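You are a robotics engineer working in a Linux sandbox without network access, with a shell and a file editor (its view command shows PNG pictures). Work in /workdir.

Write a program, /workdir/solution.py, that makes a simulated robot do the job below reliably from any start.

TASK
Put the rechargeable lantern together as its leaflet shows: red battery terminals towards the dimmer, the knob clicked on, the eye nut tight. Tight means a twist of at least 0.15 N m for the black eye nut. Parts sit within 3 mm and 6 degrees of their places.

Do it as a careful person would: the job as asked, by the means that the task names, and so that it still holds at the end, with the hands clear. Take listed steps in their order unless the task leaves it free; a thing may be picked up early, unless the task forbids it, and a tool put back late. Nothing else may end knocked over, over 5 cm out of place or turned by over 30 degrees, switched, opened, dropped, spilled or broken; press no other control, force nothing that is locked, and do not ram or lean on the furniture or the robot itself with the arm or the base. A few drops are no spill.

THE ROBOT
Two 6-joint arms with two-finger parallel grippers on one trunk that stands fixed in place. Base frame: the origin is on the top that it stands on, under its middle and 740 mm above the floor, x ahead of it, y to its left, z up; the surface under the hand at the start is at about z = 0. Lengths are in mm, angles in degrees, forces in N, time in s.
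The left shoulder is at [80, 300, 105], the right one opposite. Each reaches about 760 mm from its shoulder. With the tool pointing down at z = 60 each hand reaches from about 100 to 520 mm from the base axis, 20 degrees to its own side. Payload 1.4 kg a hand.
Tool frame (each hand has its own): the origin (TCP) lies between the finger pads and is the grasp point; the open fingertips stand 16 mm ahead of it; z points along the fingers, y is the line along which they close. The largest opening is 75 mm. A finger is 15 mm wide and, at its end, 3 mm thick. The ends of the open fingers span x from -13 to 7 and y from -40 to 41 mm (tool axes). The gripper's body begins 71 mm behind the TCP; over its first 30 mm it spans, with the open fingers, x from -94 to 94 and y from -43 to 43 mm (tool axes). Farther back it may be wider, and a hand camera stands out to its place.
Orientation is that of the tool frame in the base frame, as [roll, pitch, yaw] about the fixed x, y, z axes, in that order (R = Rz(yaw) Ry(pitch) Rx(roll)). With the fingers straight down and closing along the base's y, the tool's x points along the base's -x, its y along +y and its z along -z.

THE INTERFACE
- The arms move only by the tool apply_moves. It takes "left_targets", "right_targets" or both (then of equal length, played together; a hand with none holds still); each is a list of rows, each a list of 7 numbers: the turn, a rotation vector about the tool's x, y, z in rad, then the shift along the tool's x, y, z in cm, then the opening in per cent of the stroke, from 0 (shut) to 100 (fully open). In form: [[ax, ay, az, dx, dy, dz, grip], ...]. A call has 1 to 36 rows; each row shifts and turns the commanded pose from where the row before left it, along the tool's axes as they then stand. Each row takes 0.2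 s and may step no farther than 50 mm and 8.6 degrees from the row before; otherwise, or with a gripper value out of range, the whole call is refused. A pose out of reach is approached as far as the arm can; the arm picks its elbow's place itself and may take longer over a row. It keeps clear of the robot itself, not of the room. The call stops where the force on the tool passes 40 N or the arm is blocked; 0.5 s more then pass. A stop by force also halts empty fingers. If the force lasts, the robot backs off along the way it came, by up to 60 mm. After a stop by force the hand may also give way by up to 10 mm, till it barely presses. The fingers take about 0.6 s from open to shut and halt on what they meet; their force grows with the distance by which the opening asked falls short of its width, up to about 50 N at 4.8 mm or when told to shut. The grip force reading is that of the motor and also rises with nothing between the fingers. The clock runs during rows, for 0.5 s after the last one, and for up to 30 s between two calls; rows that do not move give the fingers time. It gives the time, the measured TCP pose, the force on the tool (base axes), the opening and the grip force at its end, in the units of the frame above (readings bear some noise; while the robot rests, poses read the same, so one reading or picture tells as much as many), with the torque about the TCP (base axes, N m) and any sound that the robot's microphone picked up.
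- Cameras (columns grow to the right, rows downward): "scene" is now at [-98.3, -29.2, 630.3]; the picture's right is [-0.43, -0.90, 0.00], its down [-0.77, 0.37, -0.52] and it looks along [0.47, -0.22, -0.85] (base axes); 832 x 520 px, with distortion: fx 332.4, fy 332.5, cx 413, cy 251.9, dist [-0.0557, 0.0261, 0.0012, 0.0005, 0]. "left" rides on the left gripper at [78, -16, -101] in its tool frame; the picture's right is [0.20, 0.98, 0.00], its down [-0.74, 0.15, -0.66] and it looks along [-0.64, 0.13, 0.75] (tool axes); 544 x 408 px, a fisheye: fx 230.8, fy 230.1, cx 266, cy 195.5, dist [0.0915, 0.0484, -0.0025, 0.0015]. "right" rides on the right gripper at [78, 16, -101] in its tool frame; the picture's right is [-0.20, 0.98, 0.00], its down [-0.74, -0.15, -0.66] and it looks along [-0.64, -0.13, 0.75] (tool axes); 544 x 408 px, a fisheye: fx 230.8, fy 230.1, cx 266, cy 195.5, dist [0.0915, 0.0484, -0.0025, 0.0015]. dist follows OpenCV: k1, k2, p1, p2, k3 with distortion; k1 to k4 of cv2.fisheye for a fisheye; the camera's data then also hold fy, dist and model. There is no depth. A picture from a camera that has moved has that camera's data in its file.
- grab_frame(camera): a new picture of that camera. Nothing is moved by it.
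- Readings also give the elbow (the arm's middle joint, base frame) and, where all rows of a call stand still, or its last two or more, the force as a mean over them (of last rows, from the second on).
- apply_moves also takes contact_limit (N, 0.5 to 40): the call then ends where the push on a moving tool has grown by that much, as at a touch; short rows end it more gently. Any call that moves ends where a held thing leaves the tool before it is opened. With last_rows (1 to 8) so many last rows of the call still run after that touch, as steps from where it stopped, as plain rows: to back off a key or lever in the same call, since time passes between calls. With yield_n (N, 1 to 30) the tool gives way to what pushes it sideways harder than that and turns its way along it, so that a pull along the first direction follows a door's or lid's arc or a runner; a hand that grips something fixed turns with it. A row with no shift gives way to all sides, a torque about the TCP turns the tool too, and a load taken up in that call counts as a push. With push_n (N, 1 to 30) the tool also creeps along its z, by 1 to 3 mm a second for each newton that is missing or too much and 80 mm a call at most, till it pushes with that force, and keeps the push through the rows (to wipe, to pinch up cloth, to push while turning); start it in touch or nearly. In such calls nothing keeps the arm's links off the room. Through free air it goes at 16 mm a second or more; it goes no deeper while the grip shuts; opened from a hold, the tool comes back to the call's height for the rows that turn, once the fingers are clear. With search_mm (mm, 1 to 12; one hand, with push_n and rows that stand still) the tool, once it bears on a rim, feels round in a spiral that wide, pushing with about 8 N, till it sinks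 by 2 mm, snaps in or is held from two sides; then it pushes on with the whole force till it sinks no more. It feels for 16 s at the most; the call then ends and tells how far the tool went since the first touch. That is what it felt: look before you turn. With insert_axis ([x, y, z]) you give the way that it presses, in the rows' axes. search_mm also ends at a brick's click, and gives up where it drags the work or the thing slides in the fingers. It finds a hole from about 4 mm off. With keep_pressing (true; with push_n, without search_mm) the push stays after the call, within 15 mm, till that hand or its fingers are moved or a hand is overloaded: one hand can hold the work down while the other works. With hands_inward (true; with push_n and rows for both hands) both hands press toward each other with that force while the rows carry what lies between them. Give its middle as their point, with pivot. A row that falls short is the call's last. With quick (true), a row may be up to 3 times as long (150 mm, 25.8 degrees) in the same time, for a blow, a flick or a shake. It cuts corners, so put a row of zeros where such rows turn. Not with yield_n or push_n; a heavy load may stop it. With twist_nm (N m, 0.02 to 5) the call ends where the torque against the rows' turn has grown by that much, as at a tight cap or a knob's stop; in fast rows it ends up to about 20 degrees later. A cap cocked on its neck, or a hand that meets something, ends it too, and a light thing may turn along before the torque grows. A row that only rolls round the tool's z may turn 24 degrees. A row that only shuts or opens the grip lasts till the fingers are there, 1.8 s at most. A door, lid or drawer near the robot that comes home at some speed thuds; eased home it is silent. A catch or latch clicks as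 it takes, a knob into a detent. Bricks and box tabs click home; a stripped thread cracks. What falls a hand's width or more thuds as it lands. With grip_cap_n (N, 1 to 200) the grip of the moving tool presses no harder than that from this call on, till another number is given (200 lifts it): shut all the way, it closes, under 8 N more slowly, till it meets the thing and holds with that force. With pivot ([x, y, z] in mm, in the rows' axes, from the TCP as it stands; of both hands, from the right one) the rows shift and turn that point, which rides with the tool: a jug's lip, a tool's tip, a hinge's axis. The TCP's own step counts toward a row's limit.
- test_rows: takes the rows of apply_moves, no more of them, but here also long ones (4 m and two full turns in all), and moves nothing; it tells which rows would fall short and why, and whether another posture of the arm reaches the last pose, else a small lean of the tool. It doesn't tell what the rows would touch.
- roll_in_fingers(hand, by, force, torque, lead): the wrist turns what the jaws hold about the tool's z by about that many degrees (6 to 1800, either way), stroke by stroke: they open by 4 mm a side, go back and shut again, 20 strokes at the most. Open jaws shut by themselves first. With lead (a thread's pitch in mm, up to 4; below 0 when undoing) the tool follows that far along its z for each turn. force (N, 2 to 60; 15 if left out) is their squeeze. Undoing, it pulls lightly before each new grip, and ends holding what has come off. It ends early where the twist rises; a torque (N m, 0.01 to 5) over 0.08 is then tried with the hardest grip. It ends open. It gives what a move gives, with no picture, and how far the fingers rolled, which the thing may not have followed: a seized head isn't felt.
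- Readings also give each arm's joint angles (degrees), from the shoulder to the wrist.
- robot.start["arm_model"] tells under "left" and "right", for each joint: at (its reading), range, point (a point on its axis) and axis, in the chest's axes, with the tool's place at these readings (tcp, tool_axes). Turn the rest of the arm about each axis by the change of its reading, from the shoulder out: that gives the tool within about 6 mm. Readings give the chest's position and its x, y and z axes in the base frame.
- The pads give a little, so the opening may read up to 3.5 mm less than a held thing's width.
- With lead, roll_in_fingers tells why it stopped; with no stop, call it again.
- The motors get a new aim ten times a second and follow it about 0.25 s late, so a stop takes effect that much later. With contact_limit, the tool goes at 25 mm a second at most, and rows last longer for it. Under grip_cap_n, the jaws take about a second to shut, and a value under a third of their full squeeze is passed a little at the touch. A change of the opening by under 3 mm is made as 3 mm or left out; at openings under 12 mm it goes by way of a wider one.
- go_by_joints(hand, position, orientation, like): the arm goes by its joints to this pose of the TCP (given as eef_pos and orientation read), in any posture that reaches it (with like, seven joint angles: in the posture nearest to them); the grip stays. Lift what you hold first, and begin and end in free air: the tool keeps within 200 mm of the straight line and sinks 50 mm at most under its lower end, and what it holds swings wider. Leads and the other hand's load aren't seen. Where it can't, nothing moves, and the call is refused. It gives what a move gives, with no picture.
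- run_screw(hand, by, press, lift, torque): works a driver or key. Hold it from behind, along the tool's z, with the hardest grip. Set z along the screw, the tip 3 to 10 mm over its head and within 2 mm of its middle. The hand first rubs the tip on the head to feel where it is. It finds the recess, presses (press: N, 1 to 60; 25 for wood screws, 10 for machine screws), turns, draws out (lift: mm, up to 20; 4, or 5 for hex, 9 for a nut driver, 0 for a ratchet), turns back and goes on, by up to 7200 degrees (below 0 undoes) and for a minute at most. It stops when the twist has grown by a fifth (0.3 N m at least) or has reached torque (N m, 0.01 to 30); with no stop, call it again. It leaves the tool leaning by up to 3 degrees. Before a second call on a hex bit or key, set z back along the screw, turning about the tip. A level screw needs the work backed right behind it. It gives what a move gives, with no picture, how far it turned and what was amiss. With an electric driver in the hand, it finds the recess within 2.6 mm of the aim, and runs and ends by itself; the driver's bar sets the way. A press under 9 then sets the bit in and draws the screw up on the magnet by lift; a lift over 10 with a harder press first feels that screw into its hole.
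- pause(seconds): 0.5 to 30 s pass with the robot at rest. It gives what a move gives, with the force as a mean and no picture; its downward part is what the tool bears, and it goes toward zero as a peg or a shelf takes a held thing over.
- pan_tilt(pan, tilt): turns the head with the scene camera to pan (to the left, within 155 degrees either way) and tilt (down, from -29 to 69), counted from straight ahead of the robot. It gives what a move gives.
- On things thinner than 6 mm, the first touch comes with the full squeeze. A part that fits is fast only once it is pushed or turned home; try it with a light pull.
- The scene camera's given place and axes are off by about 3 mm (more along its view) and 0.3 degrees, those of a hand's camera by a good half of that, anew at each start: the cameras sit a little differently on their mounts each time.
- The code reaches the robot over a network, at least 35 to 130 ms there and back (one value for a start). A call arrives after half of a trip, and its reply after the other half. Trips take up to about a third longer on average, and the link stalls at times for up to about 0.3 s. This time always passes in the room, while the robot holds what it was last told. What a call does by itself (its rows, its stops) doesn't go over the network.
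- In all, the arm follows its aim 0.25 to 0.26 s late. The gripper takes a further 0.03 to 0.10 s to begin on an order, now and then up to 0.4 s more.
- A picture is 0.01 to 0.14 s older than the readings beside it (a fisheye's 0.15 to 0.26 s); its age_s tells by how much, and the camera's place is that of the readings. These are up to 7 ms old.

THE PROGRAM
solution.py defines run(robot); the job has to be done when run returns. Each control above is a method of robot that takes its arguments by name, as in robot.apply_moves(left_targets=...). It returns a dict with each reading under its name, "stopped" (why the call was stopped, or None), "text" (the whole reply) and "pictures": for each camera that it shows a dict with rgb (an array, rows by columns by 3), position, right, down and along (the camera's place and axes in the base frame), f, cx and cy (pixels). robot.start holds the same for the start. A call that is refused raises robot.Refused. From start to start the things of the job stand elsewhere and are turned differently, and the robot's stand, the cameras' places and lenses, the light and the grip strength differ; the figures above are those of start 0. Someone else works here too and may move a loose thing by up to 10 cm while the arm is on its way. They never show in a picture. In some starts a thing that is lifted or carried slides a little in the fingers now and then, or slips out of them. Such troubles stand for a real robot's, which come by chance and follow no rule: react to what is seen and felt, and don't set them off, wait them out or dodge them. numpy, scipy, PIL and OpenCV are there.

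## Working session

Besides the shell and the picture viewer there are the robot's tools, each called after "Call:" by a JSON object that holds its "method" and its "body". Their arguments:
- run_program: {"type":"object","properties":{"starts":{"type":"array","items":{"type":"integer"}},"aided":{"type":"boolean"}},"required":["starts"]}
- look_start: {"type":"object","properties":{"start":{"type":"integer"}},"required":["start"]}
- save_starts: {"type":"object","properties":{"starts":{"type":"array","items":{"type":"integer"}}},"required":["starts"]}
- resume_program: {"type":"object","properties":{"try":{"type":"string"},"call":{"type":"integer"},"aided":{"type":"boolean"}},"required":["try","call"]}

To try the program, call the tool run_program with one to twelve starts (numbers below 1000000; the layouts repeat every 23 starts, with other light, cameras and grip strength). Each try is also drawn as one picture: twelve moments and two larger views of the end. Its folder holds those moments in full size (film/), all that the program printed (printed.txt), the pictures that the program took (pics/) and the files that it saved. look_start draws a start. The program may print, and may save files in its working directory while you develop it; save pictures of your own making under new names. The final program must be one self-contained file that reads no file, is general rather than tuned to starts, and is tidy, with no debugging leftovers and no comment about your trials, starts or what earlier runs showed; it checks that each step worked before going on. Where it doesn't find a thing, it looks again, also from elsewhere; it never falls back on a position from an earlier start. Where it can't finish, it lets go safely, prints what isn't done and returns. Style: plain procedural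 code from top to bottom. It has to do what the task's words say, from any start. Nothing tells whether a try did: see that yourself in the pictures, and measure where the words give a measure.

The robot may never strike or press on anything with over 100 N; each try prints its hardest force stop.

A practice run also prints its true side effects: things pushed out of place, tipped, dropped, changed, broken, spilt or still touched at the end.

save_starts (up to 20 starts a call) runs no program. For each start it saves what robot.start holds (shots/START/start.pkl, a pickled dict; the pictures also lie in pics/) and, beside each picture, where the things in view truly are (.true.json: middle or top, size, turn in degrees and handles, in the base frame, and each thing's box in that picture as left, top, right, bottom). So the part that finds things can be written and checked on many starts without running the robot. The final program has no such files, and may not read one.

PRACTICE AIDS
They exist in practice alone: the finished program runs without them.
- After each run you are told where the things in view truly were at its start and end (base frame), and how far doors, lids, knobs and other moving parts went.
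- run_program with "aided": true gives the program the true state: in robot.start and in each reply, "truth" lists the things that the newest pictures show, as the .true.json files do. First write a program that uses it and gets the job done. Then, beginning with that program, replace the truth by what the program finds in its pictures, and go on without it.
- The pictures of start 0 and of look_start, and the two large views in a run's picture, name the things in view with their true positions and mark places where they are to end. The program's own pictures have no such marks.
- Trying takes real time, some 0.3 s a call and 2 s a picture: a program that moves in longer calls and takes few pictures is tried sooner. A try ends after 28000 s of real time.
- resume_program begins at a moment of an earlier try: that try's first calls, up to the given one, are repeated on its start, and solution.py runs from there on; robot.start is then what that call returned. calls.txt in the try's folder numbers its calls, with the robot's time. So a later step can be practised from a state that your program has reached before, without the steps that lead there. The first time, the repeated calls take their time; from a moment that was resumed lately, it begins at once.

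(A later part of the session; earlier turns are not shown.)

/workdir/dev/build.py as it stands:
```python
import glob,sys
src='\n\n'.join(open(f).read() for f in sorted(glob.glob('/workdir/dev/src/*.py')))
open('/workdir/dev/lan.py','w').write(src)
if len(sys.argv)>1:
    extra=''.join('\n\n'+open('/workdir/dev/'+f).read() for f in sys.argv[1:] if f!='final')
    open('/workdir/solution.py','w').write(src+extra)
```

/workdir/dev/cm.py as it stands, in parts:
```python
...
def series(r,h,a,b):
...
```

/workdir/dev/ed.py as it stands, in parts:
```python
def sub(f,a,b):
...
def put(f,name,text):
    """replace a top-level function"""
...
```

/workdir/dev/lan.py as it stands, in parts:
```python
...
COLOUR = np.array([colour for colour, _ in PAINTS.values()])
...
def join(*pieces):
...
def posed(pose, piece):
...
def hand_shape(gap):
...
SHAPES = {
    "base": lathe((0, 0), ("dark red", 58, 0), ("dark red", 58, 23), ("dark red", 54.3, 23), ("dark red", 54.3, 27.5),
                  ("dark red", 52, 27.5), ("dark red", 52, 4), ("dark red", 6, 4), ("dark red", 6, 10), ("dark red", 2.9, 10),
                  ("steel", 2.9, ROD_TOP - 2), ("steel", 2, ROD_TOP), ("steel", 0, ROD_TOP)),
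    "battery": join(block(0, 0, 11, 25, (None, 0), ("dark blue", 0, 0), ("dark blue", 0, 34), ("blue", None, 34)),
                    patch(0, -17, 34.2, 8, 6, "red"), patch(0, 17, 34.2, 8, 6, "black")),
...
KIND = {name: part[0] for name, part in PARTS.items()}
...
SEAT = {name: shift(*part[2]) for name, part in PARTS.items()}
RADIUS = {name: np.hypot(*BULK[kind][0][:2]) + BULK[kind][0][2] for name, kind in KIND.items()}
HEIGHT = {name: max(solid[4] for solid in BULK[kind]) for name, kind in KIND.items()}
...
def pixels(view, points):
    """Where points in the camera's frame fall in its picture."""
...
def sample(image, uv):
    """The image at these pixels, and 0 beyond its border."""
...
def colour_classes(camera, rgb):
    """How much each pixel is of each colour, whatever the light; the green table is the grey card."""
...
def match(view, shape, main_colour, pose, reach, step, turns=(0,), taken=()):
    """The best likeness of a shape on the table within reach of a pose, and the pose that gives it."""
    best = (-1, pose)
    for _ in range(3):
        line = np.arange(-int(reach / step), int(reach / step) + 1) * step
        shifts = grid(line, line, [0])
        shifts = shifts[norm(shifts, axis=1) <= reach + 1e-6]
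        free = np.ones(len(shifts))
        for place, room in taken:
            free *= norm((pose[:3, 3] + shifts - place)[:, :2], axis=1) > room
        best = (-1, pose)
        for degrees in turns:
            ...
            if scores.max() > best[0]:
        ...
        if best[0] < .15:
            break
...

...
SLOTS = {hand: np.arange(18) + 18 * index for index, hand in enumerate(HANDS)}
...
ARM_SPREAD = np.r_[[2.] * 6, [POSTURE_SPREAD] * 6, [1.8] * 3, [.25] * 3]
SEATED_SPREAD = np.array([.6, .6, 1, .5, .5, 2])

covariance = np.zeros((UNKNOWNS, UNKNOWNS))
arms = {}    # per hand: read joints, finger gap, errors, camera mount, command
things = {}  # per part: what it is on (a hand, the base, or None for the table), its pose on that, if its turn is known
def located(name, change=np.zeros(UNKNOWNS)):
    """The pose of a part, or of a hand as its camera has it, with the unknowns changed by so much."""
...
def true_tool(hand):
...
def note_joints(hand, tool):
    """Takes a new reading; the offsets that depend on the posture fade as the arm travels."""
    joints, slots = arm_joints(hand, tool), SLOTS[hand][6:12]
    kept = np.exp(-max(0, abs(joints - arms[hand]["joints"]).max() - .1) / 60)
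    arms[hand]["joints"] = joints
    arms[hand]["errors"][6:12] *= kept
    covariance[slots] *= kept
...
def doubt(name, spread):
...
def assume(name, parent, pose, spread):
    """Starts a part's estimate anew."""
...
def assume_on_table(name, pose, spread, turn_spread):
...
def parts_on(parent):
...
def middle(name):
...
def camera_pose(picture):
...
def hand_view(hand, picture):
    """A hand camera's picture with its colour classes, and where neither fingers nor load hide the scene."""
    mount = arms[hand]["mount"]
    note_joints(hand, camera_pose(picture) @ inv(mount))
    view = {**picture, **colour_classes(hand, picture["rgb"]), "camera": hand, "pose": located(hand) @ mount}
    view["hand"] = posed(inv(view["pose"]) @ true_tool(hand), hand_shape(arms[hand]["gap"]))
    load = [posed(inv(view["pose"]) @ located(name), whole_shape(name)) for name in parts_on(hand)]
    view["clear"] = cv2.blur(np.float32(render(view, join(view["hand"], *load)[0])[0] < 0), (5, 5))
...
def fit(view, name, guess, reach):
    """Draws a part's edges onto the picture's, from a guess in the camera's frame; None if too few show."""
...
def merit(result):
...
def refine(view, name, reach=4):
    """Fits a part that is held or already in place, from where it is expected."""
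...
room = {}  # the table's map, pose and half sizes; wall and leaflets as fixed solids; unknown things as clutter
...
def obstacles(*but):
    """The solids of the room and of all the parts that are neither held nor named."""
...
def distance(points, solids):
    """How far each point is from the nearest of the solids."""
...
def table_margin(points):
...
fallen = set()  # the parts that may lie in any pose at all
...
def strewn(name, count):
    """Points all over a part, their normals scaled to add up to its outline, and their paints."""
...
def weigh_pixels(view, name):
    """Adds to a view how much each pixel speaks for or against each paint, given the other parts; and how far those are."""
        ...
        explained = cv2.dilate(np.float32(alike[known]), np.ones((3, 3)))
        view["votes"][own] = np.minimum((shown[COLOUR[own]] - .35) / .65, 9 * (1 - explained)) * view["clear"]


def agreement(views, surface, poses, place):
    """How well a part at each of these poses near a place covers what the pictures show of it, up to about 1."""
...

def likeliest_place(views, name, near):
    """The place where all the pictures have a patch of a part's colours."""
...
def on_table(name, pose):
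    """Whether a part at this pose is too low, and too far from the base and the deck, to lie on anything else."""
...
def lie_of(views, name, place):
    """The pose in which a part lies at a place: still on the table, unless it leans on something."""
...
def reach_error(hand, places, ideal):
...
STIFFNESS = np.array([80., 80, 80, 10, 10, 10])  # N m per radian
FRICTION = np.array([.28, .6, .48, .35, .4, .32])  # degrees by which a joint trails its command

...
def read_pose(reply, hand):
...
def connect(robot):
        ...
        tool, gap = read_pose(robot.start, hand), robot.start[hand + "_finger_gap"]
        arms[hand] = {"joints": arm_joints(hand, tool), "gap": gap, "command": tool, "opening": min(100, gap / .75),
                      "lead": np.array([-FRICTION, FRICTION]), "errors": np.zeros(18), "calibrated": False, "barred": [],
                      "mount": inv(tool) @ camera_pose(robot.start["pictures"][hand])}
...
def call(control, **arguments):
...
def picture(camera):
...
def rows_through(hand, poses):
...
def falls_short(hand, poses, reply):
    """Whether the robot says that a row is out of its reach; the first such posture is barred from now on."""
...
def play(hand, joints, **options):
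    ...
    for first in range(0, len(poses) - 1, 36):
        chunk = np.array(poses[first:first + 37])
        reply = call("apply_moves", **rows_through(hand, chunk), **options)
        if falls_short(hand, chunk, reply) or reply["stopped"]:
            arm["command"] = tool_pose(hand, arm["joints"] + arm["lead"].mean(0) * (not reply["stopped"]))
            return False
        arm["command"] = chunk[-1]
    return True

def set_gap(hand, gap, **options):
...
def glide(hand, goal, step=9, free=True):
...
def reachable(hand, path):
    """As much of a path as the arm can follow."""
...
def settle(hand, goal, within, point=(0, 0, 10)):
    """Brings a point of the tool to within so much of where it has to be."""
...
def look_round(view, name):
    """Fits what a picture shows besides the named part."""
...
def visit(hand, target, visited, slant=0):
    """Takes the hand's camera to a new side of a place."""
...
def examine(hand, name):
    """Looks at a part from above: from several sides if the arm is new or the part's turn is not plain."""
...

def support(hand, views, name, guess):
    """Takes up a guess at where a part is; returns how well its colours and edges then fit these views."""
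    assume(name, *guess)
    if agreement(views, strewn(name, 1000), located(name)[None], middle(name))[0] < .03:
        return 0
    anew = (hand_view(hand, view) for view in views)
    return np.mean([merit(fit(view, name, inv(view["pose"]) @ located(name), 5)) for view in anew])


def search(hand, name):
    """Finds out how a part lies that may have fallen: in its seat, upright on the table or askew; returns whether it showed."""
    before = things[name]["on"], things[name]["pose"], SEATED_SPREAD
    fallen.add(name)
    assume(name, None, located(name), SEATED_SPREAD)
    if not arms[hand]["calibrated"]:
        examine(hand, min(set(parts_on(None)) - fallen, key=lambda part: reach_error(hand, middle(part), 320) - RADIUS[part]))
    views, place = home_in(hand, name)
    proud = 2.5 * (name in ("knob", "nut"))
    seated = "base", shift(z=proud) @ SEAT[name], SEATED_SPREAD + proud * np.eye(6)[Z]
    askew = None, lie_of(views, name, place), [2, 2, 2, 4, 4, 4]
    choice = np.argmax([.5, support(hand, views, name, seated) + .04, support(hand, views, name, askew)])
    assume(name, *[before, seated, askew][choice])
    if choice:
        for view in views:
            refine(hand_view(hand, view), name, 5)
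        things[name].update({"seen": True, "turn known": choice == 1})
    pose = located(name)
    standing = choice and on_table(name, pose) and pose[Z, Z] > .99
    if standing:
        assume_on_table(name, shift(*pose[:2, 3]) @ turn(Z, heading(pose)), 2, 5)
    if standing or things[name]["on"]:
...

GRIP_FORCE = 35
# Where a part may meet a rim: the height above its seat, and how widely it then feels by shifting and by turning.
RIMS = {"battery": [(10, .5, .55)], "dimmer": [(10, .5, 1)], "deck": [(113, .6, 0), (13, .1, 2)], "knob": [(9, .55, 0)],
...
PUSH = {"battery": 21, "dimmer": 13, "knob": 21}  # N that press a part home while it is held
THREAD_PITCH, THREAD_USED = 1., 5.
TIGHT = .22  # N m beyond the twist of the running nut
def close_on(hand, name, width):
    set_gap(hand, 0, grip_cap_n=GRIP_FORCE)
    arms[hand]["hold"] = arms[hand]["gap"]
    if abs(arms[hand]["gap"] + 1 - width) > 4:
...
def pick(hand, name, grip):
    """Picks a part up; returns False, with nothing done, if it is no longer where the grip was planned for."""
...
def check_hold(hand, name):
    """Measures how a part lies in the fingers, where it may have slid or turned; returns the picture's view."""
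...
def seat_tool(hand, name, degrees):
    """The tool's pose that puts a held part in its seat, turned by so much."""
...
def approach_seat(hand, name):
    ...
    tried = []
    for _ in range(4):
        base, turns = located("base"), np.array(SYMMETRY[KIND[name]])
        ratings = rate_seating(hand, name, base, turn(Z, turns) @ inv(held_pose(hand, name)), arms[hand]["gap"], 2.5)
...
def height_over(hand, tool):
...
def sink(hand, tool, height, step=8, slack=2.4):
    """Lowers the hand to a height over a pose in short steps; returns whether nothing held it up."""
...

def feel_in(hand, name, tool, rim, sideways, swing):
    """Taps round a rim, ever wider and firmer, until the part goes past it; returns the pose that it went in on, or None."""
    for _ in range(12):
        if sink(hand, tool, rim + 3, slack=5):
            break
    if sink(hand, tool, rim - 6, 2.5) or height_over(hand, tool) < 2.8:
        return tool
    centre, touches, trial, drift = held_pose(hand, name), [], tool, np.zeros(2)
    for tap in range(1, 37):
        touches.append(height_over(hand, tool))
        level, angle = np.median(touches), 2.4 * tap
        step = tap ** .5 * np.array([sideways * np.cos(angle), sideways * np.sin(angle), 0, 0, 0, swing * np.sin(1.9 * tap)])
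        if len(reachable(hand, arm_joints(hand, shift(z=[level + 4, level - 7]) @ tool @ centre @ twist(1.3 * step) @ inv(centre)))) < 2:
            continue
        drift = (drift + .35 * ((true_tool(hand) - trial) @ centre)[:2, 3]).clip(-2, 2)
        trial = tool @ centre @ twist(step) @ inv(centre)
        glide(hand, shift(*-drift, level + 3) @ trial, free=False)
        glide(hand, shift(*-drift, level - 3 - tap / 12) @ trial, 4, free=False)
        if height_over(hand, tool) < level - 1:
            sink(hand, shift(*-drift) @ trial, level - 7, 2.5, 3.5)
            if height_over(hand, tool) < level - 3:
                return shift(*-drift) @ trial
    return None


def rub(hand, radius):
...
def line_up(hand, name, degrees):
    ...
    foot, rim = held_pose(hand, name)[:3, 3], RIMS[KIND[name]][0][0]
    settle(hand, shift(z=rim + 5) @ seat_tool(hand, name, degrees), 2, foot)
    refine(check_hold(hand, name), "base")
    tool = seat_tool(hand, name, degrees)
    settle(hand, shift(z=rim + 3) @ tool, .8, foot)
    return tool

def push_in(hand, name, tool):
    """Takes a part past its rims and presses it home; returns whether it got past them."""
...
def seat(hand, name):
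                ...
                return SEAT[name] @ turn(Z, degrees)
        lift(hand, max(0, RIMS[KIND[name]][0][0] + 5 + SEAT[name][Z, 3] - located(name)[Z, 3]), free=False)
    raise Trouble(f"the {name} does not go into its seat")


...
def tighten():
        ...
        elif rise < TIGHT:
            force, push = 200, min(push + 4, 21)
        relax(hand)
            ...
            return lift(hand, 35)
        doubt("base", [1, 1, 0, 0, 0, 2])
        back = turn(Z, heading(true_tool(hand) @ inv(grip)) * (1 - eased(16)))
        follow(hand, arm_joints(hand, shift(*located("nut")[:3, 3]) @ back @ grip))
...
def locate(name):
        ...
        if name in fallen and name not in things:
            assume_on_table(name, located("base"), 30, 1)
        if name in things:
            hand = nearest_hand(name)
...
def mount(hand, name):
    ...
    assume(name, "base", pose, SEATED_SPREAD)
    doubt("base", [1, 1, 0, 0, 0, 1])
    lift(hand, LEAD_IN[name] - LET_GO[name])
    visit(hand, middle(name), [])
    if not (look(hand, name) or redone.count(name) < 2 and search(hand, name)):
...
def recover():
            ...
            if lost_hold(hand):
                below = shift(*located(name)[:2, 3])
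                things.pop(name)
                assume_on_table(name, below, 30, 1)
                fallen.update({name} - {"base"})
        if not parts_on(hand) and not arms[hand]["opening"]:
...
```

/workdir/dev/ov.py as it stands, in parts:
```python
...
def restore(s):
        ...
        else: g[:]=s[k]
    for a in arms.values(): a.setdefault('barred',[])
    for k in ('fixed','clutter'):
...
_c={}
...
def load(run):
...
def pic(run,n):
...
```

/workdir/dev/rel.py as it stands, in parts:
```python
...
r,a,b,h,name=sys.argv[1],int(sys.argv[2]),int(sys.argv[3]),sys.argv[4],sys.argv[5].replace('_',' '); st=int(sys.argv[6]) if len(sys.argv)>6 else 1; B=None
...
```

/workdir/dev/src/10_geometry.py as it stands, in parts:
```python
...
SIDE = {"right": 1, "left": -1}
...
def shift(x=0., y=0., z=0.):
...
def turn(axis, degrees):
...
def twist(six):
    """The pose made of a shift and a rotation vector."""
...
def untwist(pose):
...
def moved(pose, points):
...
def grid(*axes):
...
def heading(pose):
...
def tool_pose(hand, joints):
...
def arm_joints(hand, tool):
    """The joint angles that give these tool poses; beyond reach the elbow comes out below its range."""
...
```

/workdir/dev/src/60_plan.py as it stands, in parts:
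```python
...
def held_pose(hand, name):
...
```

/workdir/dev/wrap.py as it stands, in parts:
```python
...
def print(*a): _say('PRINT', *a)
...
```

```bash
cd /workdir/dev && cat > cm2.py <<'EOF'
from cm import *
h=sys.argv[4]
for i,(n,rows,q,dq,e,lead,c) in enumerate(series(sys.argv[1],h,int(sys.argv[2]),int(sys.argv[3]))):
    T=tool_pose(h,q+np.r_[np.zeros((1,6)),1e-3*np.eye(6)])
    Jv=(T[1:,:3,3]-T[0,:3,3])/1e-3*180/np.pi/1000; Jw=untwist(T[1:]@inv(T[0]))[:,3:]/1e-3
    tau=-(Jv@c[h+'_ft_force']+Jw@c[h+'_torque'])
    print(n,'q3 %.1f q4 %.1f'%(q[2],q[3]),'dq',' '.join(f'{x:5.2f}' for x in dq),'| cmd-q',' '.join(f'{x:5.2f}' for x in e),'| tau/k',' '.join(f'{x:5.2f}' for x in np.degrees(tau/STIFFNESS)))
EOF
python3 cm2.py 24_108 343 372 right
```

```text
343 q3 93.2 q4 60.0 dq  0.14  0.05  0.37 -0.82  0.10 -0.07 | cmd-q  0.17 -0.45  0.33  0.12 -0.18 -0.15 | tau/k -0.06  0.13  0.05 -0.20  0.49 -0.04
344 q3 93.4 q4 59.7 dq -0.13 -0.03  0.15 -0.27 -0.00  0.01 | cmd-q  0.02 -0.27  0.55 -0.13 -0.17 -0.15 | tau/k  0.04  0.23  0.20  0.09  0.23 -0.08
345 q3 93.2 q4 61.2 dq  0.25 -0.02 -0.22  1.45 -0.00 -0.70 | cmd-q  0.12 -0.31 -0.97  0.83 -0.17 -0.61 | tau/k -0.27 -0.23 -0.30 -0.99  0.45 -0.24
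346 q3 93.4 q4 60.3 dq -0.22  0.02  0.19 -0.86 -0.02 -0.47 | cmd-q  0.06  0.02  0.27  0.04 -0.15 -0.14 | tau/k  0.03  0.25  0.28  0.58  0.49 -0.08
347 q3 93.4 q4 60.3 dq -0.07 -0.72  0.03 -0.07  0.03  2.01 | cmd-q -0.01 -1.58  0.67 -0.49 -0.19  0.61 | tau/k  0.55  0.08  1.08  7.16 -1.00  1.33
348 q3 94.8 q4 58.2 dq  0.02 -0.08  1.39 -2.09 -0.09  0.40 | cmd-q -0.03 -0.09  0.19  0.31 -0.76  0.21 | tau/k -0.06  0.23  0.22  0.37  0.39  0.02
349 q3 94.4 q4 59.5 dq  0.14 -0.05 -0.37  1.36 -0.01 -0.08 | cmd-q  0.29 -1.49 -0.79  0.33 -0.09  0.66 | tau/k -0.13 -0.35 -0.24  0.22 -0.35  0.22
350 q3 94.4 q4 58.4 dq  0.06  0.10  0.02 -1.16  0.02  0.45 | cmd-q  0.22 -0.18  0.63 -0.19 -0.12  0.20 | tau/k  0.05  0.02 -0.03 -0.27 -0.12  0.14
351 q3 92.0 q4 62.9 dq -0.22  0.89 -2.41  4.52  0.06 -4.03 | cmd-q  0.00 -0.22 -0.20  0.17 -0.16 -0.33 | tau/k -0.45 -0.36 -0.80 -3.93  0.74 -0.98
352 q3 92.6 q4 61.8 dq  0.25  0.23  0.55 -1.10 -0.02 -0.20 | cmd-q  0.02 -0.08  0.70 -0.44 -0.15 -0.13 | tau/k -0.02  0.50  0.50  1.03  1.23  0.14
353 q3 92.7 q4 61.2 dq -0.29 -0.49  0.07 -0.64  0.02  2.34 | cmd-q -0.11 -1.68  0.65 -0.47 -0.17  0.65 | tau/k  0.18  0.31  0.92  5.14  0.36  1.10
354 q3 93.6 q4 59.6 dq  0.02 -0.01  0.93 -1.53  0.00  0.34 | cmd-q -0.11 -0.26  0.67 -0.29 -0.85  0.31 | tau/k  0.18  0.06  0.27  1.52 -0.54  0.30
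355 q3 94.8 q4 58.3 dq  0.21 -1.83  1.24 -1.37 -0.11  3.04 | cmd-q  0.22 -1.30  0.60 -0.30 -0.74  0.41 | tau/k  0.46 -0.03  0.52  3.80 -1.51  1.02
356 q3 95.4 q4 57.3 dq -0.11  0.23  0.59 -0.99  0.00 -0.19 | cmd-q  0.05 -0.10  0.97 -0.68 -0.07  0.06 | tau/k  0.13  0.20 -0.02 -1.20  0.01 -0.38
357 q3 91.9 q4 63.0 dq -0.22  1.83 -3.50  5.73 -0.00 -5.71 | cmd-q -0.07 -0.22 -0.08  0.06 -0.07  0.00 | tau/k -0.63 -0.39 -1.02 -5.31  0.70 -1.08
358 q3 92.7 q4 61.5 dq  0.00  0.17  0.82 -1.48 -0.02  0.18 | cmd-q -0.07  0.00  0.59 -0.22 -0.08  0.35 | tau/k -0.06  0.22  0.24  0.60  0.92  0.07
359 q3 92.1 q4 62.3 dq  0.27 -0.10 -0.59  0.75  0.02  0.68 | cmd-q  0.16 -0.16 -0.53  0.32 -0.10  0.50 | tau/k -0.18 -0.39 -0.81 -3.74 -0.34 -0.54
360 q3 92.4 q4 61.2 dq -0.18  0.17  0.24 -1.04 -0.02  0.08 | cmd-q  0.08  0.06  0.75 -0.40 -0.10  0.42 | tau/k  0.14  0.10  0.05 -0.28  0.02  0.00
361 q3 95.9 q4 57.5 dq  0.09 -3.04  3.49 -3.77  0.06  5.70 | cmd-q  0.31 -1.28  0.54 -0.37 -0.07  0.55 | tau/k  0.61  0.19  0.90  5.35 -1.31  1.11
362 q3 96.8 q4 56.0 dq -0.03  0.25  0.88 -1.46  0.02  0.27 | cmd-q  0.34 -0.08  0.65 -0.34 -0.11  0.26 | tau/k -0.17  0.15  0.12  0.10  0.70  0.18
363 q3 92.6 q4 61.8 dq -0.29  2.05 -4.14  5.75 -0.05 -5.12 | cmd-q  0.04 -0.20 -0.18  0.03 -0.12 -0.08 | tau/k -0.50 -0.42 -0.84 -3.96  0.42 -0.99
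364 q3 93.3 q4 60.3 dq  0.10  0.25  0.72 -1.51 -0.02 -0.09 | cmd-q  0.22 -0.05  0.62 -0.27 -0.12  0.01 | tau/k  0.14  0.34  0.28  0.17  0.35 -0.08
365 q3 91.4 q4 63.4 dq  0.25  0.53 -1.98  3.13  0.00 -2.27 | cmd-q  0.42  0.19 -0.71  0.75 -0.07 -0.39 | tau/k -0.22 -0.28 -0.89 -4.82 -0.18 -0.86
366 q3 92.1 q4 62.1 dq  0.03  0.13  0.70 -1.31  0.06 -0.17 | cmd-q  0.38  0.45  0.14  0.25 -0.15 -0.22 | tau/k  0.16  0.13  0.19  0.78 -0.01  0.02
367 q3 95.1 q4 58.4 dq -0.32 -2.81  3.05 -3.68 -0.06  6.22 | cmd-q  0.09 -1.45  0.81 -0.53 -0.07  0.87 | tau/k  0.23 -0.06  0.31  2.32 -0.70  0.45
368 q3 96.5 q4 56.4 dq  0.12  0.03  1.36 -2.00  0.03  0.57 | cmd-q  0.22 -0.02  0.48 -0.01 -0.12  0.29 | tau/k -0.06  0.13  0.05 -0.35  0.34  0.17
369 q3 94.0 q4 59.3 dq -0.01  0.96 -2.50  2.91  0.04 -1.15 | cmd-q  0.29 -0.20 -0.29  0.26 -0.16 -0.35 | tau/k -0.40 -0.61 -1.41 -7.12 -0.48 -1.50
370 q3 94.5 q4 58.1 dq  0.05  0.35  0.54 -1.16  0.00 -0.15 | cmd-q  0.23 -0.12  0.73 -0.44 -0.16 -0.20 | tau/k -0.09  0.35  0.31  0.39  1.25 -0.13
371 q3 90.7 q4 64.6 dq  0.12  1.80 -3.77  6.49 -0.14 -6.72 | cmd-q  0.42 -0.16 -0.27  0.19  0.02  0.00 | tau/k -0.49 -0.33 -1.04 -5.80  0.48 -1.19
372 q3 91.5 q4 63.1 dq  0.02  0.15  0.76 -1.56  0.05  0.07 | cmd-q  0.40  0.09  0.56 -0.12 -0.04  0.46 | tau/k  0.40  0.35  0.53  2.11 -0.35  0.38
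```

```bash
cd /workdir/dev && grep -c "def raised" src/60_plan.py && cat > e2.py <<'EOF'
from ed import *
sub('40','''SEATED_SPREAD = np.array([.6, .6, 1, .5, .5, 2])
''','''SEATED_SPREAD = np.array([.6, .6, 1, .5, .5, 2])
BACKLASH = np.array([.15, .04, .02, .04, .02, .04])  # degrees by which a link trails its motor's reading
''')
sub('40','arms = {}    # per hand: read joints, finger gap','arms = {}    # per hand: joints, finger gap')
sub('40','''    """Takes a new reading; the offsets that depend on the posture fade as the arm travels."""
    joints, slots = arm_joints(hand, tool), SLOTS[hand][6:12]
    kept = np.exp(-max(0, abs(joints - arms[hand]["joints"]).max() - .1) / 60)
    arms[hand]["joints"] = joints
''','''    """Takes a new reading, which the links trail; the offsets that depend on the posture fade as the arm travels."""
    read, slots = arm_joints(hand, tool), SLOTS[hand][6:12]
    joints = np.clip(arms[hand]["trail"], read - BACKLASH, read + BACKLASH)
    kept = np.exp(-max(0, abs(joints - arms[hand]["joints"]).max() - .1) / 60)
    arms[hand].update(joints=joints, trail=joints)
''')
sub('40','''    mount = arms[hand]["mount"]
    note_joints(hand, camera_pose(picture) @ inv(mount))
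    view = {**picture, **colour_classes(hand, picture["rgb"]), "camera": hand, "pose": located(hand) @ mount}
    view["hand"] = posed(inv(view["pose"]) @ true_tool(hand), hand_shape(arms[hand]["gap"]))
''','''    arm = arms[hand]
    arm["trail"] = picture.get("joints", arm["joints"])
    note_joints(hand, camera_pose(picture) @ inv(arm["mount"]))
    view = {**picture, **colour_classes(hand, picture["rgb"])}
    view.update(camera=hand, joints=arm["joints"], pose=located(hand) @ arm["mount"])
    view["hand"] = posed(inv(view["pose"]) @ true_tool(hand), hand_shape(arm["gap"]))
''')
sub('70','FRICTION = np.array([.28, .6, .48, .35, .4, .32])','FRICTION = np.array([.4, .64, .5, .38, .42, .35])')
sub('70','''        arms[hand] = {"joints": arm_joints(hand, tool), "gap": gap, "command": tool, "opening": min(100, gap / .75),
''','''        joints = arm_joints(hand, tool)
        arms[hand] = {"joints": joints, "trail": joints, "gap": gap, "command": tool, "opening": min(100, gap / .75),
''')
sub('70','''        chunk = np.array(poses[first:first + 37])
        reply = call("apply_moves", **rows_through(hand, chunk), **options)
        if falls_short(hand, chunk, reply) or reply["stopped"]:
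            arm["command"] = tool_pose(hand, arm["joints"] + arm["lead"].mean(0) * (not reply["stopped"]))
''','''        chunk = np.array(poses[first:first + 37])
        for row in arm_joints(hand, chunk):
            arm["trail"] = np.clip(arm["trail"], row - arm["lead"][1] - .4, row - arm["lead"][0] + .4)
        reply = call("apply_moves", **rows_through(hand, chunk), **options)
        if falls_short(hand, chunk, reply) or reply["stopped"]:
            arm["command"] = read_pose(reply, hand) if reply["stopped"] else tool_pose(hand, arm["joints"] + arm["lead"].mean(0))
''')
put('85','feel_in','''
def feel_in(hand, name, tool, rim, sideways, swing):
    """Taps on a rim, ever wider round, until the part goes past it; returns the pose that it went in on, or None."""
    for _ in range(12):
        if sink(hand, tool, rim + 4, slack=5):
            break
    centre, touches, level, drift = held_pose(hand, name), [], rim, np.zeros(2)
    for tap in range(25):
        step = tap ** .5 * np.array([sideways * np.cos(2.4 * tap), sideways * np.sin(2.4 * tap), 0, 0, 0, swing * np.sin(1.9 * tap)])
        wanted = tool @ centre @ twist(step) @ inv(centre)
        trial = shift(*-drift) @ wanted
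        if len(reachable(hand, arm_joints(hand, shift(z=[level + 4, level - 10]) @ trial))) < 2:
            continue
        if tap:
            glide(hand, shift(z=level + 4) @ trial, 6, free=False)
        glide(hand, shift(z=level - 6) @ trial, 4, free=False)
        if height_over(hand, tool) < level - 1.5:
            glide(hand, shift(z=level - 10) @ trial, 4, free=False)
            if height_over(hand, tool) < max(rim, level - 1) - min(5, rim / 2):
                return trial
        touches.append(height_over(hand, tool))
        level = np.median(touches)
        drift = (drift + .35 * ((true_tool(hand) - wanted) @ centre)[:2, 3]).clip(-2, 2)
    return None
''')
sub('85','''    settle(hand, shift(z=rim + 5) @ seat_tool(hand, name, degrees), 2, foot)
    refine(check_hold(hand, name), "base")
    tool = seat_tool(hand, name, degrees)
    settle(hand, shift(z=rim + 3) @ tool, .8, foot)
''','''    settle(hand, shift(z=rim + 6) @ seat_tool(hand, name, degrees), 2, foot)
    refine(check_hold(hand, name), "base")
    tool = seat_tool(hand, name, degrees)
    settle(hand, shift(z=rim + 4) @ tool, .8, foot)
''')
sub('85','''    for _ in range(3):
        if push_in(''','''    for _ in range(4):
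        if push_in(''')
sub('85','RIMS[KIND[name]][0][0] + 5 + SEAT','RIMS[KIND[name]][0][0] + 6 + SEAT')
sub('85','''    set_gap(hand, 0, grip_cap_n=GRIP_FORCE)
    arms[hand]["hold"]''','''    set_gap(hand, 0, grip_cap_n=FULL_GRIP if KIND[name] == "battery" else GRIP_FORCE)
    arms[hand]["hold"]''')
sub('85','GRIP_FORCE = 35\n','GRIP_FORCE, FULL_GRIP = 35, 200\n')
sub('85','force, push = 200, min','force, push = FULL_GRIP, min')
sub('ov.py',"for a in arms.values(): a.setdefault('barred',[])","for a in arms.values(): a.setdefault('barred',[]); a.setdefault('trail',a['joints'])")
EOF
python3 e2.py && python3 build.py && cat > pe.py <<'EOF'
from ov import *
import re, ov
# perception error of held part relative to base at first push_in: estimate - truth in (tool x horizontal, tool y, z)
KN=dict(base='lantern base', battery='battery', dimmer='switch', deck='deck', knob='knob', reflector='reflector', column='column', globe='globe', hood='hood', nut='eye nut')
CZ=dict(battery=17.3,dimmer=27,deck=17.6,knob=7.5,reflector=6.5,column=32,globe=42,hood=13.5,nut=15)
VAR=os.environ.get('VAR','pass').split('|'); rows=[[] for v in VAR]
for d in sorted(sum([glob.glob(f'/workdir/runs/{int(a):03d}_*') for a in sys.argv[1:]],[])):
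    Ls=open(d+'/log.txt').read().split('\n'); calls=load(d)['calls']; by={c[0]:c for c in calls}; done=set(); out=[]
    for i,l in enumerate(Ls):
        m=re.match(r'\[ *(\d+)\]( +)push_in\((\w+),([\w ]+),',l)
        if not m or m[4] in done: continue
        n,h,name=int(m[1]),m[3],m[4]; done.add(name)
        g=max(c[0] for c in calls if c[1]=='grab_frame' and c[0]<=n)
        cam,p,s=pic(d,g)
        for vi,v in enumerate(VAR):
            restore(s); L.picture=lambda c,p=p: p
            if 'trail' not in s['arms'][h]:
                q=None
                for k in range(g-12,g):
                    if h+'_eef_pos' in by[k][3]: r=arm_joints(h,read_pose(by[k][3],h)); q=r if q is None else np.clip(q,r-BACKLASH,r+BACKLASH)
                arms[h].update(joints=q,trail=q)
            try: view=check_hold(h,name); exec(v); refine(view,'base')
            except Trouble: continue
            errs=[]; B=None
            for k in range(g-8,n+3):
                c=by.get(k); t=c and c[3].get('truth')
                if t: B=([x for x in t if 'lantern base' in x['name']] or [B])[0]
                if k<g or not t or h+'_eef_pos' not in c[3] or not B: continue
                P=[x for x in t if KN[KIND[name]] in x['name']]
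                note_joints(h,read_pose(c[3],h)); T=true_tool(h)
                if not P: continue
                q=min(P,key=lambda x:norm(np.array(x['centre'])-c[3][h+'_eef_pos']))
                est=moved(inv(located('base'))@located(name),np.array([[0,0,CZ[KIND[name]]]]))[0]
                tru=moved(inv(shift(*B['centre'][:2])@turn(Z,B['yaw'])),np.array([q['centre']]))[0]
                dd=located('base')[:3,:3]@(est-tru); y=T[:2,1]/norm(T[:2,1]); x=np.array([-y[1],y[0]])
                errs.append([dd[:2]@x,dd[:2]@y*SIDE[h],dd[2]])
            if errs and norm(np.mean(errs,0))<20:
                e=np.mean(errs,0); rows[vi].append((KIND[name],*e))
                if vi==len(VAR)-1 and norm(e[:2])>2: out.append(f"{n}:{KIND[name][:4]}({e[0]:.1f},{e[1]:.1f},{e[2]:.1f})")
    if out: print(d[-12:],*out)
    ov._c.clear()
for k in list(CZ)+['']:
    A=[np.array([r[1:] for r in R if k in r[0]]) for R in rows]
    if len(A[0]): print(f'{k:9s}',len(A[0]),*[f'{np.median(a,0).round(1)} {np.sqrt((a.clip(-4,4)**2).mean(0)).round(2)} |' for a in A])
EOF
VAR='pass|doubt("base",[1,1,0,0,0,1])|doubt("base",[2,2,1,0,0,1])' python3 pe.py 22 24
```

```text
1
022_start106 472:deck(2.0,0.6,0.7) 686:glob(-2.0,0.2,-0.6)
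022_start108 590:deck(-2.4,2.0,2.5)
022_start111 277:batt(-0.3,2.4,-0.1)
022_start112 260:dimm(-2.8,0.2,-1.7) 655:hood(-1.7,-2.2,1.1)
/022_start47 244:dimm(-2.4,-1.0,-1.5) 459:colu(-6.9,-0.8,-5.4)
024_start103 1278:knob(-3.7,0.4,-2.6)
024_start108 1198:colu(2.8,1.8,0.2)
024_start111 309:batt(-2.8,-0.9,0.6)
/024_start47 785:colu(2.5,0.8,0.2) 1028:hood(0.4,-2.0,1.2)
battery   26 [-0.1  0.1 -0.6] [0.69 0.71 1.17] | [-0.1  0.1 -0.6] [0.79 0.68 1.18] | [-0.1 -0.  -0.8] [0.93 0.69 1.24] |
dimmer    12 [-1.1 -0.3 -0.7] [1.41 0.57 1.51] | [-1.2 -0.3 -0.7] [1.46 0.68 1.52] | [-1.3 -0.2 -1.1] [1.57 0.66 1.59] |
deck      11 [ 0.4  0.1 -0.1] [1.25 1.06 1.5 ] | [ 0.4  0.1 -0.1] [1.25 1.06 1.5 ] | [ 0.4  0.1 -0.1] [1.25 1.06 1.5 ] |
knob      10 [-0.8 -0.4 -1.9] [1.32 0.84 1.78] | [-0.8 -0.5 -1.9] [1.47 0.8  1.8 ] | [-0.8 -0.4 -1.6] [1.49 0.76 1.74] |
reflector 10 [-0.1 -0.5  2.1] [0.42 0.82 2.15] | [-0.  -0.6  2.2] [0.4  0.76 2.16] | [-0.  -0.5  2.2] [0.39 0.72 2.16] |
column    10 [1.1 0.3 0.5] [1.96 0.74 1.42] | [1.2 0.5 0.5] [2.03 0.82 1.43] | [1.2 0.4 0.3] [2.07 0.88 1.38] |
globe     10 [-0.2 -0.1 -0. ] [0.96 0.6  0.38] | [-0.3 -0.1 -0.1] [0.9  0.6  0.35] | [-0.4 -0.1 -0.1] [0.87 0.6  0.39] |
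hood      10 [-0.4 -0.6  1.2] [0.74 1.14 1.27] | [-0.3 -0.9  1.3] [0.71 1.18 1.28] | [-0.1 -0.9  1.4] [0.68 1.21 1.41] |
          99 [-0.3 -0.1 -0.1] [1.13 0.81 1.43] | [-0.3 -0.1 -0.1] [1.18 0.82 1.44] | [-0.2 -0.1 -0.2] [1.22 0.82 1.46] |
```

```bash
cd /workdir/dev && cat > e3.py <<'EOF'
from ed import *
sub('85','''SEAT[name][Z, 3] - located(name)[Z, 3]), free=False)
''','''SEAT[name][Z, 3] - located(name)[Z, 3]), free=False)
        doubt("base", NUDGE)
''')
sub('85','        doubt("base", [1, 1, 0, 0, 0, 2])\n','        doubt("base", NUDGE)\n')
sub('90','doubt("base", [1, 1, 0, 0, 0, 1])','doubt("base", NUDGE)')
sub('85','THREAD_PITCH, THREAD_USED','NUDGE = [1, 1, 0, 0, 0, 1.5]  # how far work on the lantern may shift and turn it\nTHREAD_PITCH, THREAD_USED')
sub('52','''        view["votes"][own] = np.minimum((shown[COLOUR[own]] - .35) / .65, 9 * (1 - explained)) * view["clear"]
''','''        view["votes"][own] = np.minimum((shown[COLOUR[own]] - .35) / .65, 9 * (1 - explained)) * view["clear"]
    beyond = (face < 0) | (face >= len(faces) - len(room["leaflets"]) * len(SHAPES["leaflet"][0]))
    view["on table"] = cv2.erode(np.float32(~beyond), np.ones((25, 25)))
''')
put('52','likeliest_place','''
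def likely_places(views, name, near):
    """The three places where the pictures agree best on a patch of a part's colours."""
    line = np.arange(-130, 131, 5)
    places = near * [1, 1, 0] + grid(line, line, np.arange(8, 190, 8))
    places = places[(table_margin(places) > 0) & (distance(places, room["fixed"]) > 0)]
    space = np.minimum(distance(places, obstacles(name)), places[:, Z] - 5)
    places = places[(space < HEIGHT[name] / 2 + 15) & ((space > -4) | (norm((places - middle("base"))[:, :2], axis=1) < 8))]
    strength, found = 0, []
    for view in views:
        size = min(RADIUS[name], 25) * view["f"] / norm(near - view["pose"][:3, 3]) / 2
        patch = np.max([votes for own, votes in view["votes"].items() if COLOUR[own] not in ("hole", "blank")], 0)
        patch = patch.clip(0, 1) * view["on table"]
        patch = cv2.GaussianBlur(patch, (0, 0), size) - cv2.GaussianBlur(patch, (0, 0), 4 * size)
        strength = strength + sample(patch, pixels(view, moved(inv(view["pose"]), places))).clip(0) ** .7
    for _ in range(3):
        found.append(places[strength.argmax()])
        strength[norm(places - found[-1], axis=1) < max(30, RADIUS[name])] = -1
    return found
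''')
put('80','home_in','''
def calibrate(hand):
    """Calibrates an arm on a large part in easy reach."""
    if not arms[hand]["calibrated"]:
        examine(hand, min(set(parts_on(None)) - fallen, key=lambda part: reach_error(hand, middle(part), 320) - RADIUS[part]))
''')
put('80','support','''
def support(hand, views, name, guess):
    """Takes up a guess at where a part is; returns how well its edges and colours then fit these views."""
    assume(name, *guess)
    colours = agreement(views, strewn(name, 1000), located(name)[None], middle(name))[0]
    anew = (hand_view(hand, view) for view in views)
    return min(colours, .08) + np.mean([merit(fit(view, name, inv(view["pose"]) @ located(name), 5)) for view in anew])


def best_guess(hand, name):
    """Looks round where a part was, three slanted views at a time; returns the last views and how the part lies in them, if it shows."""
    proud = 2.5 * (name in ("knob", "nut"))
    seated = "base", shift(z=proud) @ SEAT[name], SEATED_SPREAD + proud * np.eye(6)[Z]
    aims, visited, views = [middle(name)], [], []
    for last in (False, False, True):
        for _ in range(3):
            visit(hand, aims[-1], visited, -25)
            views.append(hand_view(hand, picture(hand)))
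            look_round(views[-1], name)
            weigh_pixels(views[-1], name)
        places = likely_places(views, name, aims[0])
        guesses = [seated] + [(None, lie_of(views[-3:], name, place), [2, 2, 2, 4, 4, 4]) for place in places]
        scores = [support(hand, views[-3:], name, guess) + bonus for guess, bonus in zip(guesses, (.12, 0, -.03, -.06))]
        guess = guesses[np.argmax(scores)] if max(scores) > .62 else None
        assume(name, *(guess or guesses[1]))
        aims.append(middle(name) if guess else max(places, key=lambda place: norm(place - aims, axis=1).min() > 40))
        if last or guess and norm(aims[-1] - aims[-2]) < 60:
            return views[-3:], guess
''')
put('80','search','''
def search(hand, name):
    """Finds out how a part lies that may have fallen: in its seat, upright on the table or askew; returns whether it showed."""
    before = things[name]["on"], things[name]["pose"], SEATED_SPREAD
    fallen.add(name)
    assume(name, None, located(name), SEATED_SPREAD)
    calibrate(hand)
    views, guess = best_guess(hand, name)
    assume(name, *(guess or before))
    if guess:
        for view in views:
            refine(hand_view(hand, view), name, 5)
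        things[name].update({"seen": True, "turn known": name in parts_on("base")})
    pose = located(name)
    standing = guess and on_table(name, pose) and pose[Z, Z] > .99
    if standing:
        assume_on_table(name, shift(*pose[:2, 3]) @ turn(Z, heading(pose)), 2, 5)
    if standing or things[name]["on"]:
        fallen.remove(name)
    return bool(guess)
''')
sub('90','''            assume_on_table(name, located("base"), 30, 1)
''','''            assume_on_table(name, located("base") @ SEAT[name], 30, 1)
''')
sub('90','''    if not arms[hand]["calibrated"]:
        (search if name in fallen else examine)(hand, name)
        return False
    return pick(hand, name, grip)
''','''    if arms[hand]["calibrated"]:
        return pick(hand, name, grip)
    if name in fallen or not examine(hand, name):
        calibrate(hand)
    return False
''')
sub('90','visit(hand, middle(name), [])','visit(hand, middle(name), [], -15)')
sub('90','''                below = shift(*located(name)[:2, 3])
                things.pop(name)
                assume_on_table(name, below, 30, 1)
''','''                plumb = grid(*located(name)[:2, 3:], range(0, 170, 5))
                things.pop(name)
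                assume_on_table(name, shift(*plumb[np.argmax(distance(plumb, obstacles()) > 0)]), 30, 1)
''')
EOF
python3 e3.py && python3 build.py && python3 chk.py; cat t5.py; ./sm 24_47 | cut -c1-150 | head -60
```

```text
unused: ['run']
lines 2399 long [1053, 1059, 1284, 1529, 1857, 2170]
from ov import *
S=pickle.load(open('/workdir/tmp/fallen.pkl','rb')); ims=[];lab=[]
NEG=os.environ.get('NEG')
def leaf():
    room['leaflets']=[shift(p[0],p[1])@turn(Z,p[3])@shift(y=31) for p in room['fixed'] if p[8]]
def quality(views,name,pose):
    assume(name,None,pose,[2,2,2,4,4,4]); out=[]
    for v in views:
        v=dict(v); r=None
        loc=inv(v['pose'])@pose
        things[name]['pose']=located(v['camera'])@arms[v['camera']]['mount']@loc
        keep={n:things.pop(n) for n in list(things) if n!=name}
        r=fit(v,name,loc,5); things.update(keep); out.append(merit(r))
    things[name]['pose']=pose
    return np.array(out)
for j,s in enumerate(sorted(S,key=lambda s:KIND[s['name']])):
    name=s['name']
    if len(sys.argv)>1 and KIND[name] not in sys.argv[1:]: continue
    if NEG: name=[n for n in list(PARTS)[2:] if KIND[n]!=KIND[name]][(j*3+int(NEG))%8]
    views=[]; t0=time.time()
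    for n in s['shots']:
        v=view_at(s['run'],n); leaf()
        if name in things and norm(located(name)[:2,3]-s['where'][:2])<200: break
        things.pop(name,None)
        for part in sorted(parts_on(None),key=lambda p:-RADIUS[p]):
            if in_view(v,part): sight(v,part)
        weigh_pixels(v,name); views.append(v)
    if len(views)<3: continue
    room['clutter']=[c for c in room['clutter'] if norm(np.array(c[:2])-s['centre'][:2])>1]
    sc,pose=lie_of(views,name,s['where'])
    c=moved(pose,np.array([[0,0,HEIGHT[name]/2]]))[0]
    print(s['run'][3:],s['name'],name*bool(NEG),f"{sc:.2f}",(c-s['centre']).round(),f"tilt {np.degrees(np.arccos(pose[2,2].clip(-1,1))):.0f}/{s['tilt']:.0f} yaw {heading(pose):.0f}/{s['yaw']:.0f} {time.time()-t0:.0f}s",quality(views,name,pose),flush=True)
    if s['tilt']>5 or s['z'][0]>1 or pose[2,2]<.99 or NEG:
        sz=int(np.clip(3.2*max(RADIUS[name],HEIGHT[name]/2)*1.3+25,60,200))
        for v in views[:2]: ims.append(cv2.resize(overlay(v,[name],3,name,sz),(150,150),interpolation=cv2.INTER_AREA)); lab.append(s['run'][3:]+name*bool(NEG))
save(ims,10,labels=lab,f='/workdir/tmp/'+('n' if NEG else 'o')+'.png')
== 24_47
[ 6] survey((base,first battery,second battery,dimmer,deck,knob),((0.4,base,<267.7,32.3,0.0,0>),(0.8,base,<329.8,-148.1,0.0,0>),(0
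[ 34] DONE 'tern base', [373.0, -204.0, 79.0], -38.0, 0, [0.0, 159.0]
[ 52] DROP first battery [ 364.08 -212.16 155.58]
0.00 0.80 [ 76] -> True on None fallen True mid [ 340.04 -354.18 10.1 ] lean 90 TRUE [347.0, -349.0, 11.0] -173.0 90
[ 76] right tilt 10/1 > 10/0 lean 90 > 90
[ 89] !! stopped in row 8 (right hand): the held thing left the tool; the commanded pose is now the measured one
[ 89]  the right hand was stopped: stopped in row 8 (right hand): the held thing left the tool; the commanded pose is now the meas
0.00 0.86 [ 104] -> True on None fallen True mid [ 346.04 -355.04 9.55] lean 91 TRUE [351.0, -350.0, 11.0] -174.0 90
[ 104] right tilt 11/-0 > 10/0 lean 91 > 90
[ 116] -> <257.5,-600.1,11.2,90> lean 90
0.00 0.78 [ 135] -> True on None fallen True mid [ 239.75 -599.63 11.38] lean 90 TRUE [252.0, -593.0, 11.0] 1.0 90
[ 135] right tilt 35/1 > -55/0 lean 90 > 0
[ 147] -> <280.0,-560.0,0.0,0> lean 0
0.00 0.81 [ 165] -> True on None fallen False mid [ 280.48 -561.1 17.5 ] lean 0 TRUE [290.0, -554.0, 17.0] 2.0 0
[ 236] DONE 'e battery', [396.0, -218.0, 21.0], -38.0, 1, [4.0, 39.0]
[ 328] DONE 'e battery', [396.0, -218.0, 21.0], -37.0, 0, [4.0, 39.0]
[ 371] DROP dimmer [ 319.69 -131.78 89.54]
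0.00 0.68 [ 395] -> True on None fallen True mid [318.74 -81.96 7.85] lean 90 TRUE [321.0, -81.0, 8.0] 2.0 90
[ 395] left tilt -35/-1 > 47/-0 lean 90 > 8
0.00 0.59 [ 423] -> True on None fallen True mid [320.08 -84.42 8.42] lean 90 TRUE [321.0, -81.0, 8.0] 2.0 90
0.00 0.72 [ 436] -> True on None fallen True mid [319.78 -83.68 7.78] lean 90 TRUE [321.0, -81.0, 8.0] 2.0 90
[ 436] left tilt -35/-1 > 47/0 lean 90 > 8
[ 451] -> <359.3,276.0,1.2,170> lean 9
0.00 0.76 [ 469] -> True on None fallen False mid [359.51 275.77 27. ] lean 0 TRUE [359.0, 277.0, 27.0] -11.0 0
[ 531] DONE 'er switch', [351.0, -235.0, 31.0], -37.0, 0, [4.0, 58.0]
[ 596] DONE 'tern deck', [374.0, -204.0, 42.0], -37.0, 0, [24.0, 59.0]
[ 620] DROP knob [230.14 -63.87 110.24]
0.00 0.89 [ 638] -> True on None fallen False mid [229.85 -60.4 7.5 ] lean 0 TRUE [232.0, -60.0, 8.0] 112.0 0
[ 684] DONE 'mmer knob', [351.0, -234.0, 56.0], 37.0, 0, [48.0, 63.0]
[ 701] DROP reflector [ 431.65 -300.99 71.46]
0.00 0.90 [ 720] -> True on None fallen False mid [ 419.2 -299.12 6.5 ] lean 0 TRUE [425.0, -293.0, 7.0] 64.0 0
[ 757] DONE 'ctor ring', [375.0, -204.0, 54.0], 77.0, 0, [47.0, 60.0]
0.00 0.45 [ 824] -> False on base fallen False mid [ 370.06 -208.22 90.95] lean 0 TRUE [373.0, -204.0, 91.0] -158.0 0
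[ 824] PRINT The column went down into its seat, but does not show there plainly.
[ 824] DONE 'mp column', [373.0, -204.0, 91.0], -158.0, 0, [59.0, 123.0]
[ 838] DROP globe [ 492.27 -221.14 57.46]
0.00 0.73 [ 856] -> True on None fallen False mid [ 493.22 -221.58 42. ] lean 0 TRUE [496.0, -214.0, 42.0] 135.0 0
[ 900] DONE 'ear globe', [373.0, -202.0, 89.0], -160.0, 0, [47.0, 131.0]
[ 925] DROP hood [ 373.64 -210.41 163.79]
0.31 0.86 [ 953] -> True on None fallen True mid [ 386.37 -213.34 152.1 ] lean 51 TRUE [388.0, -209.0, 153.0] -110.0 51
[ 953]  the hood cannot be gripped where it has fallen.
0.00 0.80 [ 966] -> True on None fallen True mid [ 386.27 -215.79 153.72] lean 52 TRUE [388.0, -209.0, 153.0] -110.0 51
[ 966] right tilt -11/31 > -55/0 lean 52 > 0
[ 980] -> <280.0,-40.0,0.0,150> lean 0
0.00 0.88 [1001] -> True on None fallen False mid [279.25 -39.23 13.5 ] lean 0 TRUE [282.0, -36.0, 14.0] -141.0 0
[1048] DONE 'tern hood', [373.0, -203.0, 139.0], 152.0, 0, [125.0, 152.0]
[1072] DROP nut [ 371.54 -203.61 178.27]
0.00 0.00 [1096] -> False on None fallen True mid [ 375.89 -203.9 15.5 ] lean 0 TRUE [375.0, -200.0, 173.0] 31.0 6
[1096] survey((nut)) t=100
0.00 0.00 [1125] -> False on None fallen True mid [ 532.62 -271.51 15.5 ] lean 0 TRUE [375.0, -200.0, 173.0] 31.0 6
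[1125] survey((nut)) t=106
0.00 0.00 [1157] -> False on None fallen True mid [ 537.54 -258.64 14. ] lean 90 TRUE [375.0, -200.0, 173.0] 31.0 6
[1157] survey((nut)) t=110
0.00 0.00 [1172] -> False on None fallen True mid [ 753.83 -308.49 10.72] lean 128 TRUE [375.0, -200.0, 173.0] 31.0 6
[1172] survey((nut)) t=135
0.00 0.44 [1187] -> False on None fallen True mid [ 808.08 -361.21 10.72] lean 128 TRUE [375.0, -200.0, 173.0] 31.0 6
[1187] PRINT Stopped, as the nut does not show. Not done: nut.
[1187] PRINT While letting go: the robot refused apply_moves: row 6 steps farther than a row can; nothing moved.
[1187] PRINT While letting go: the robot refused apply_moves: row 6 steps farther than a row can; nothing moved.
```

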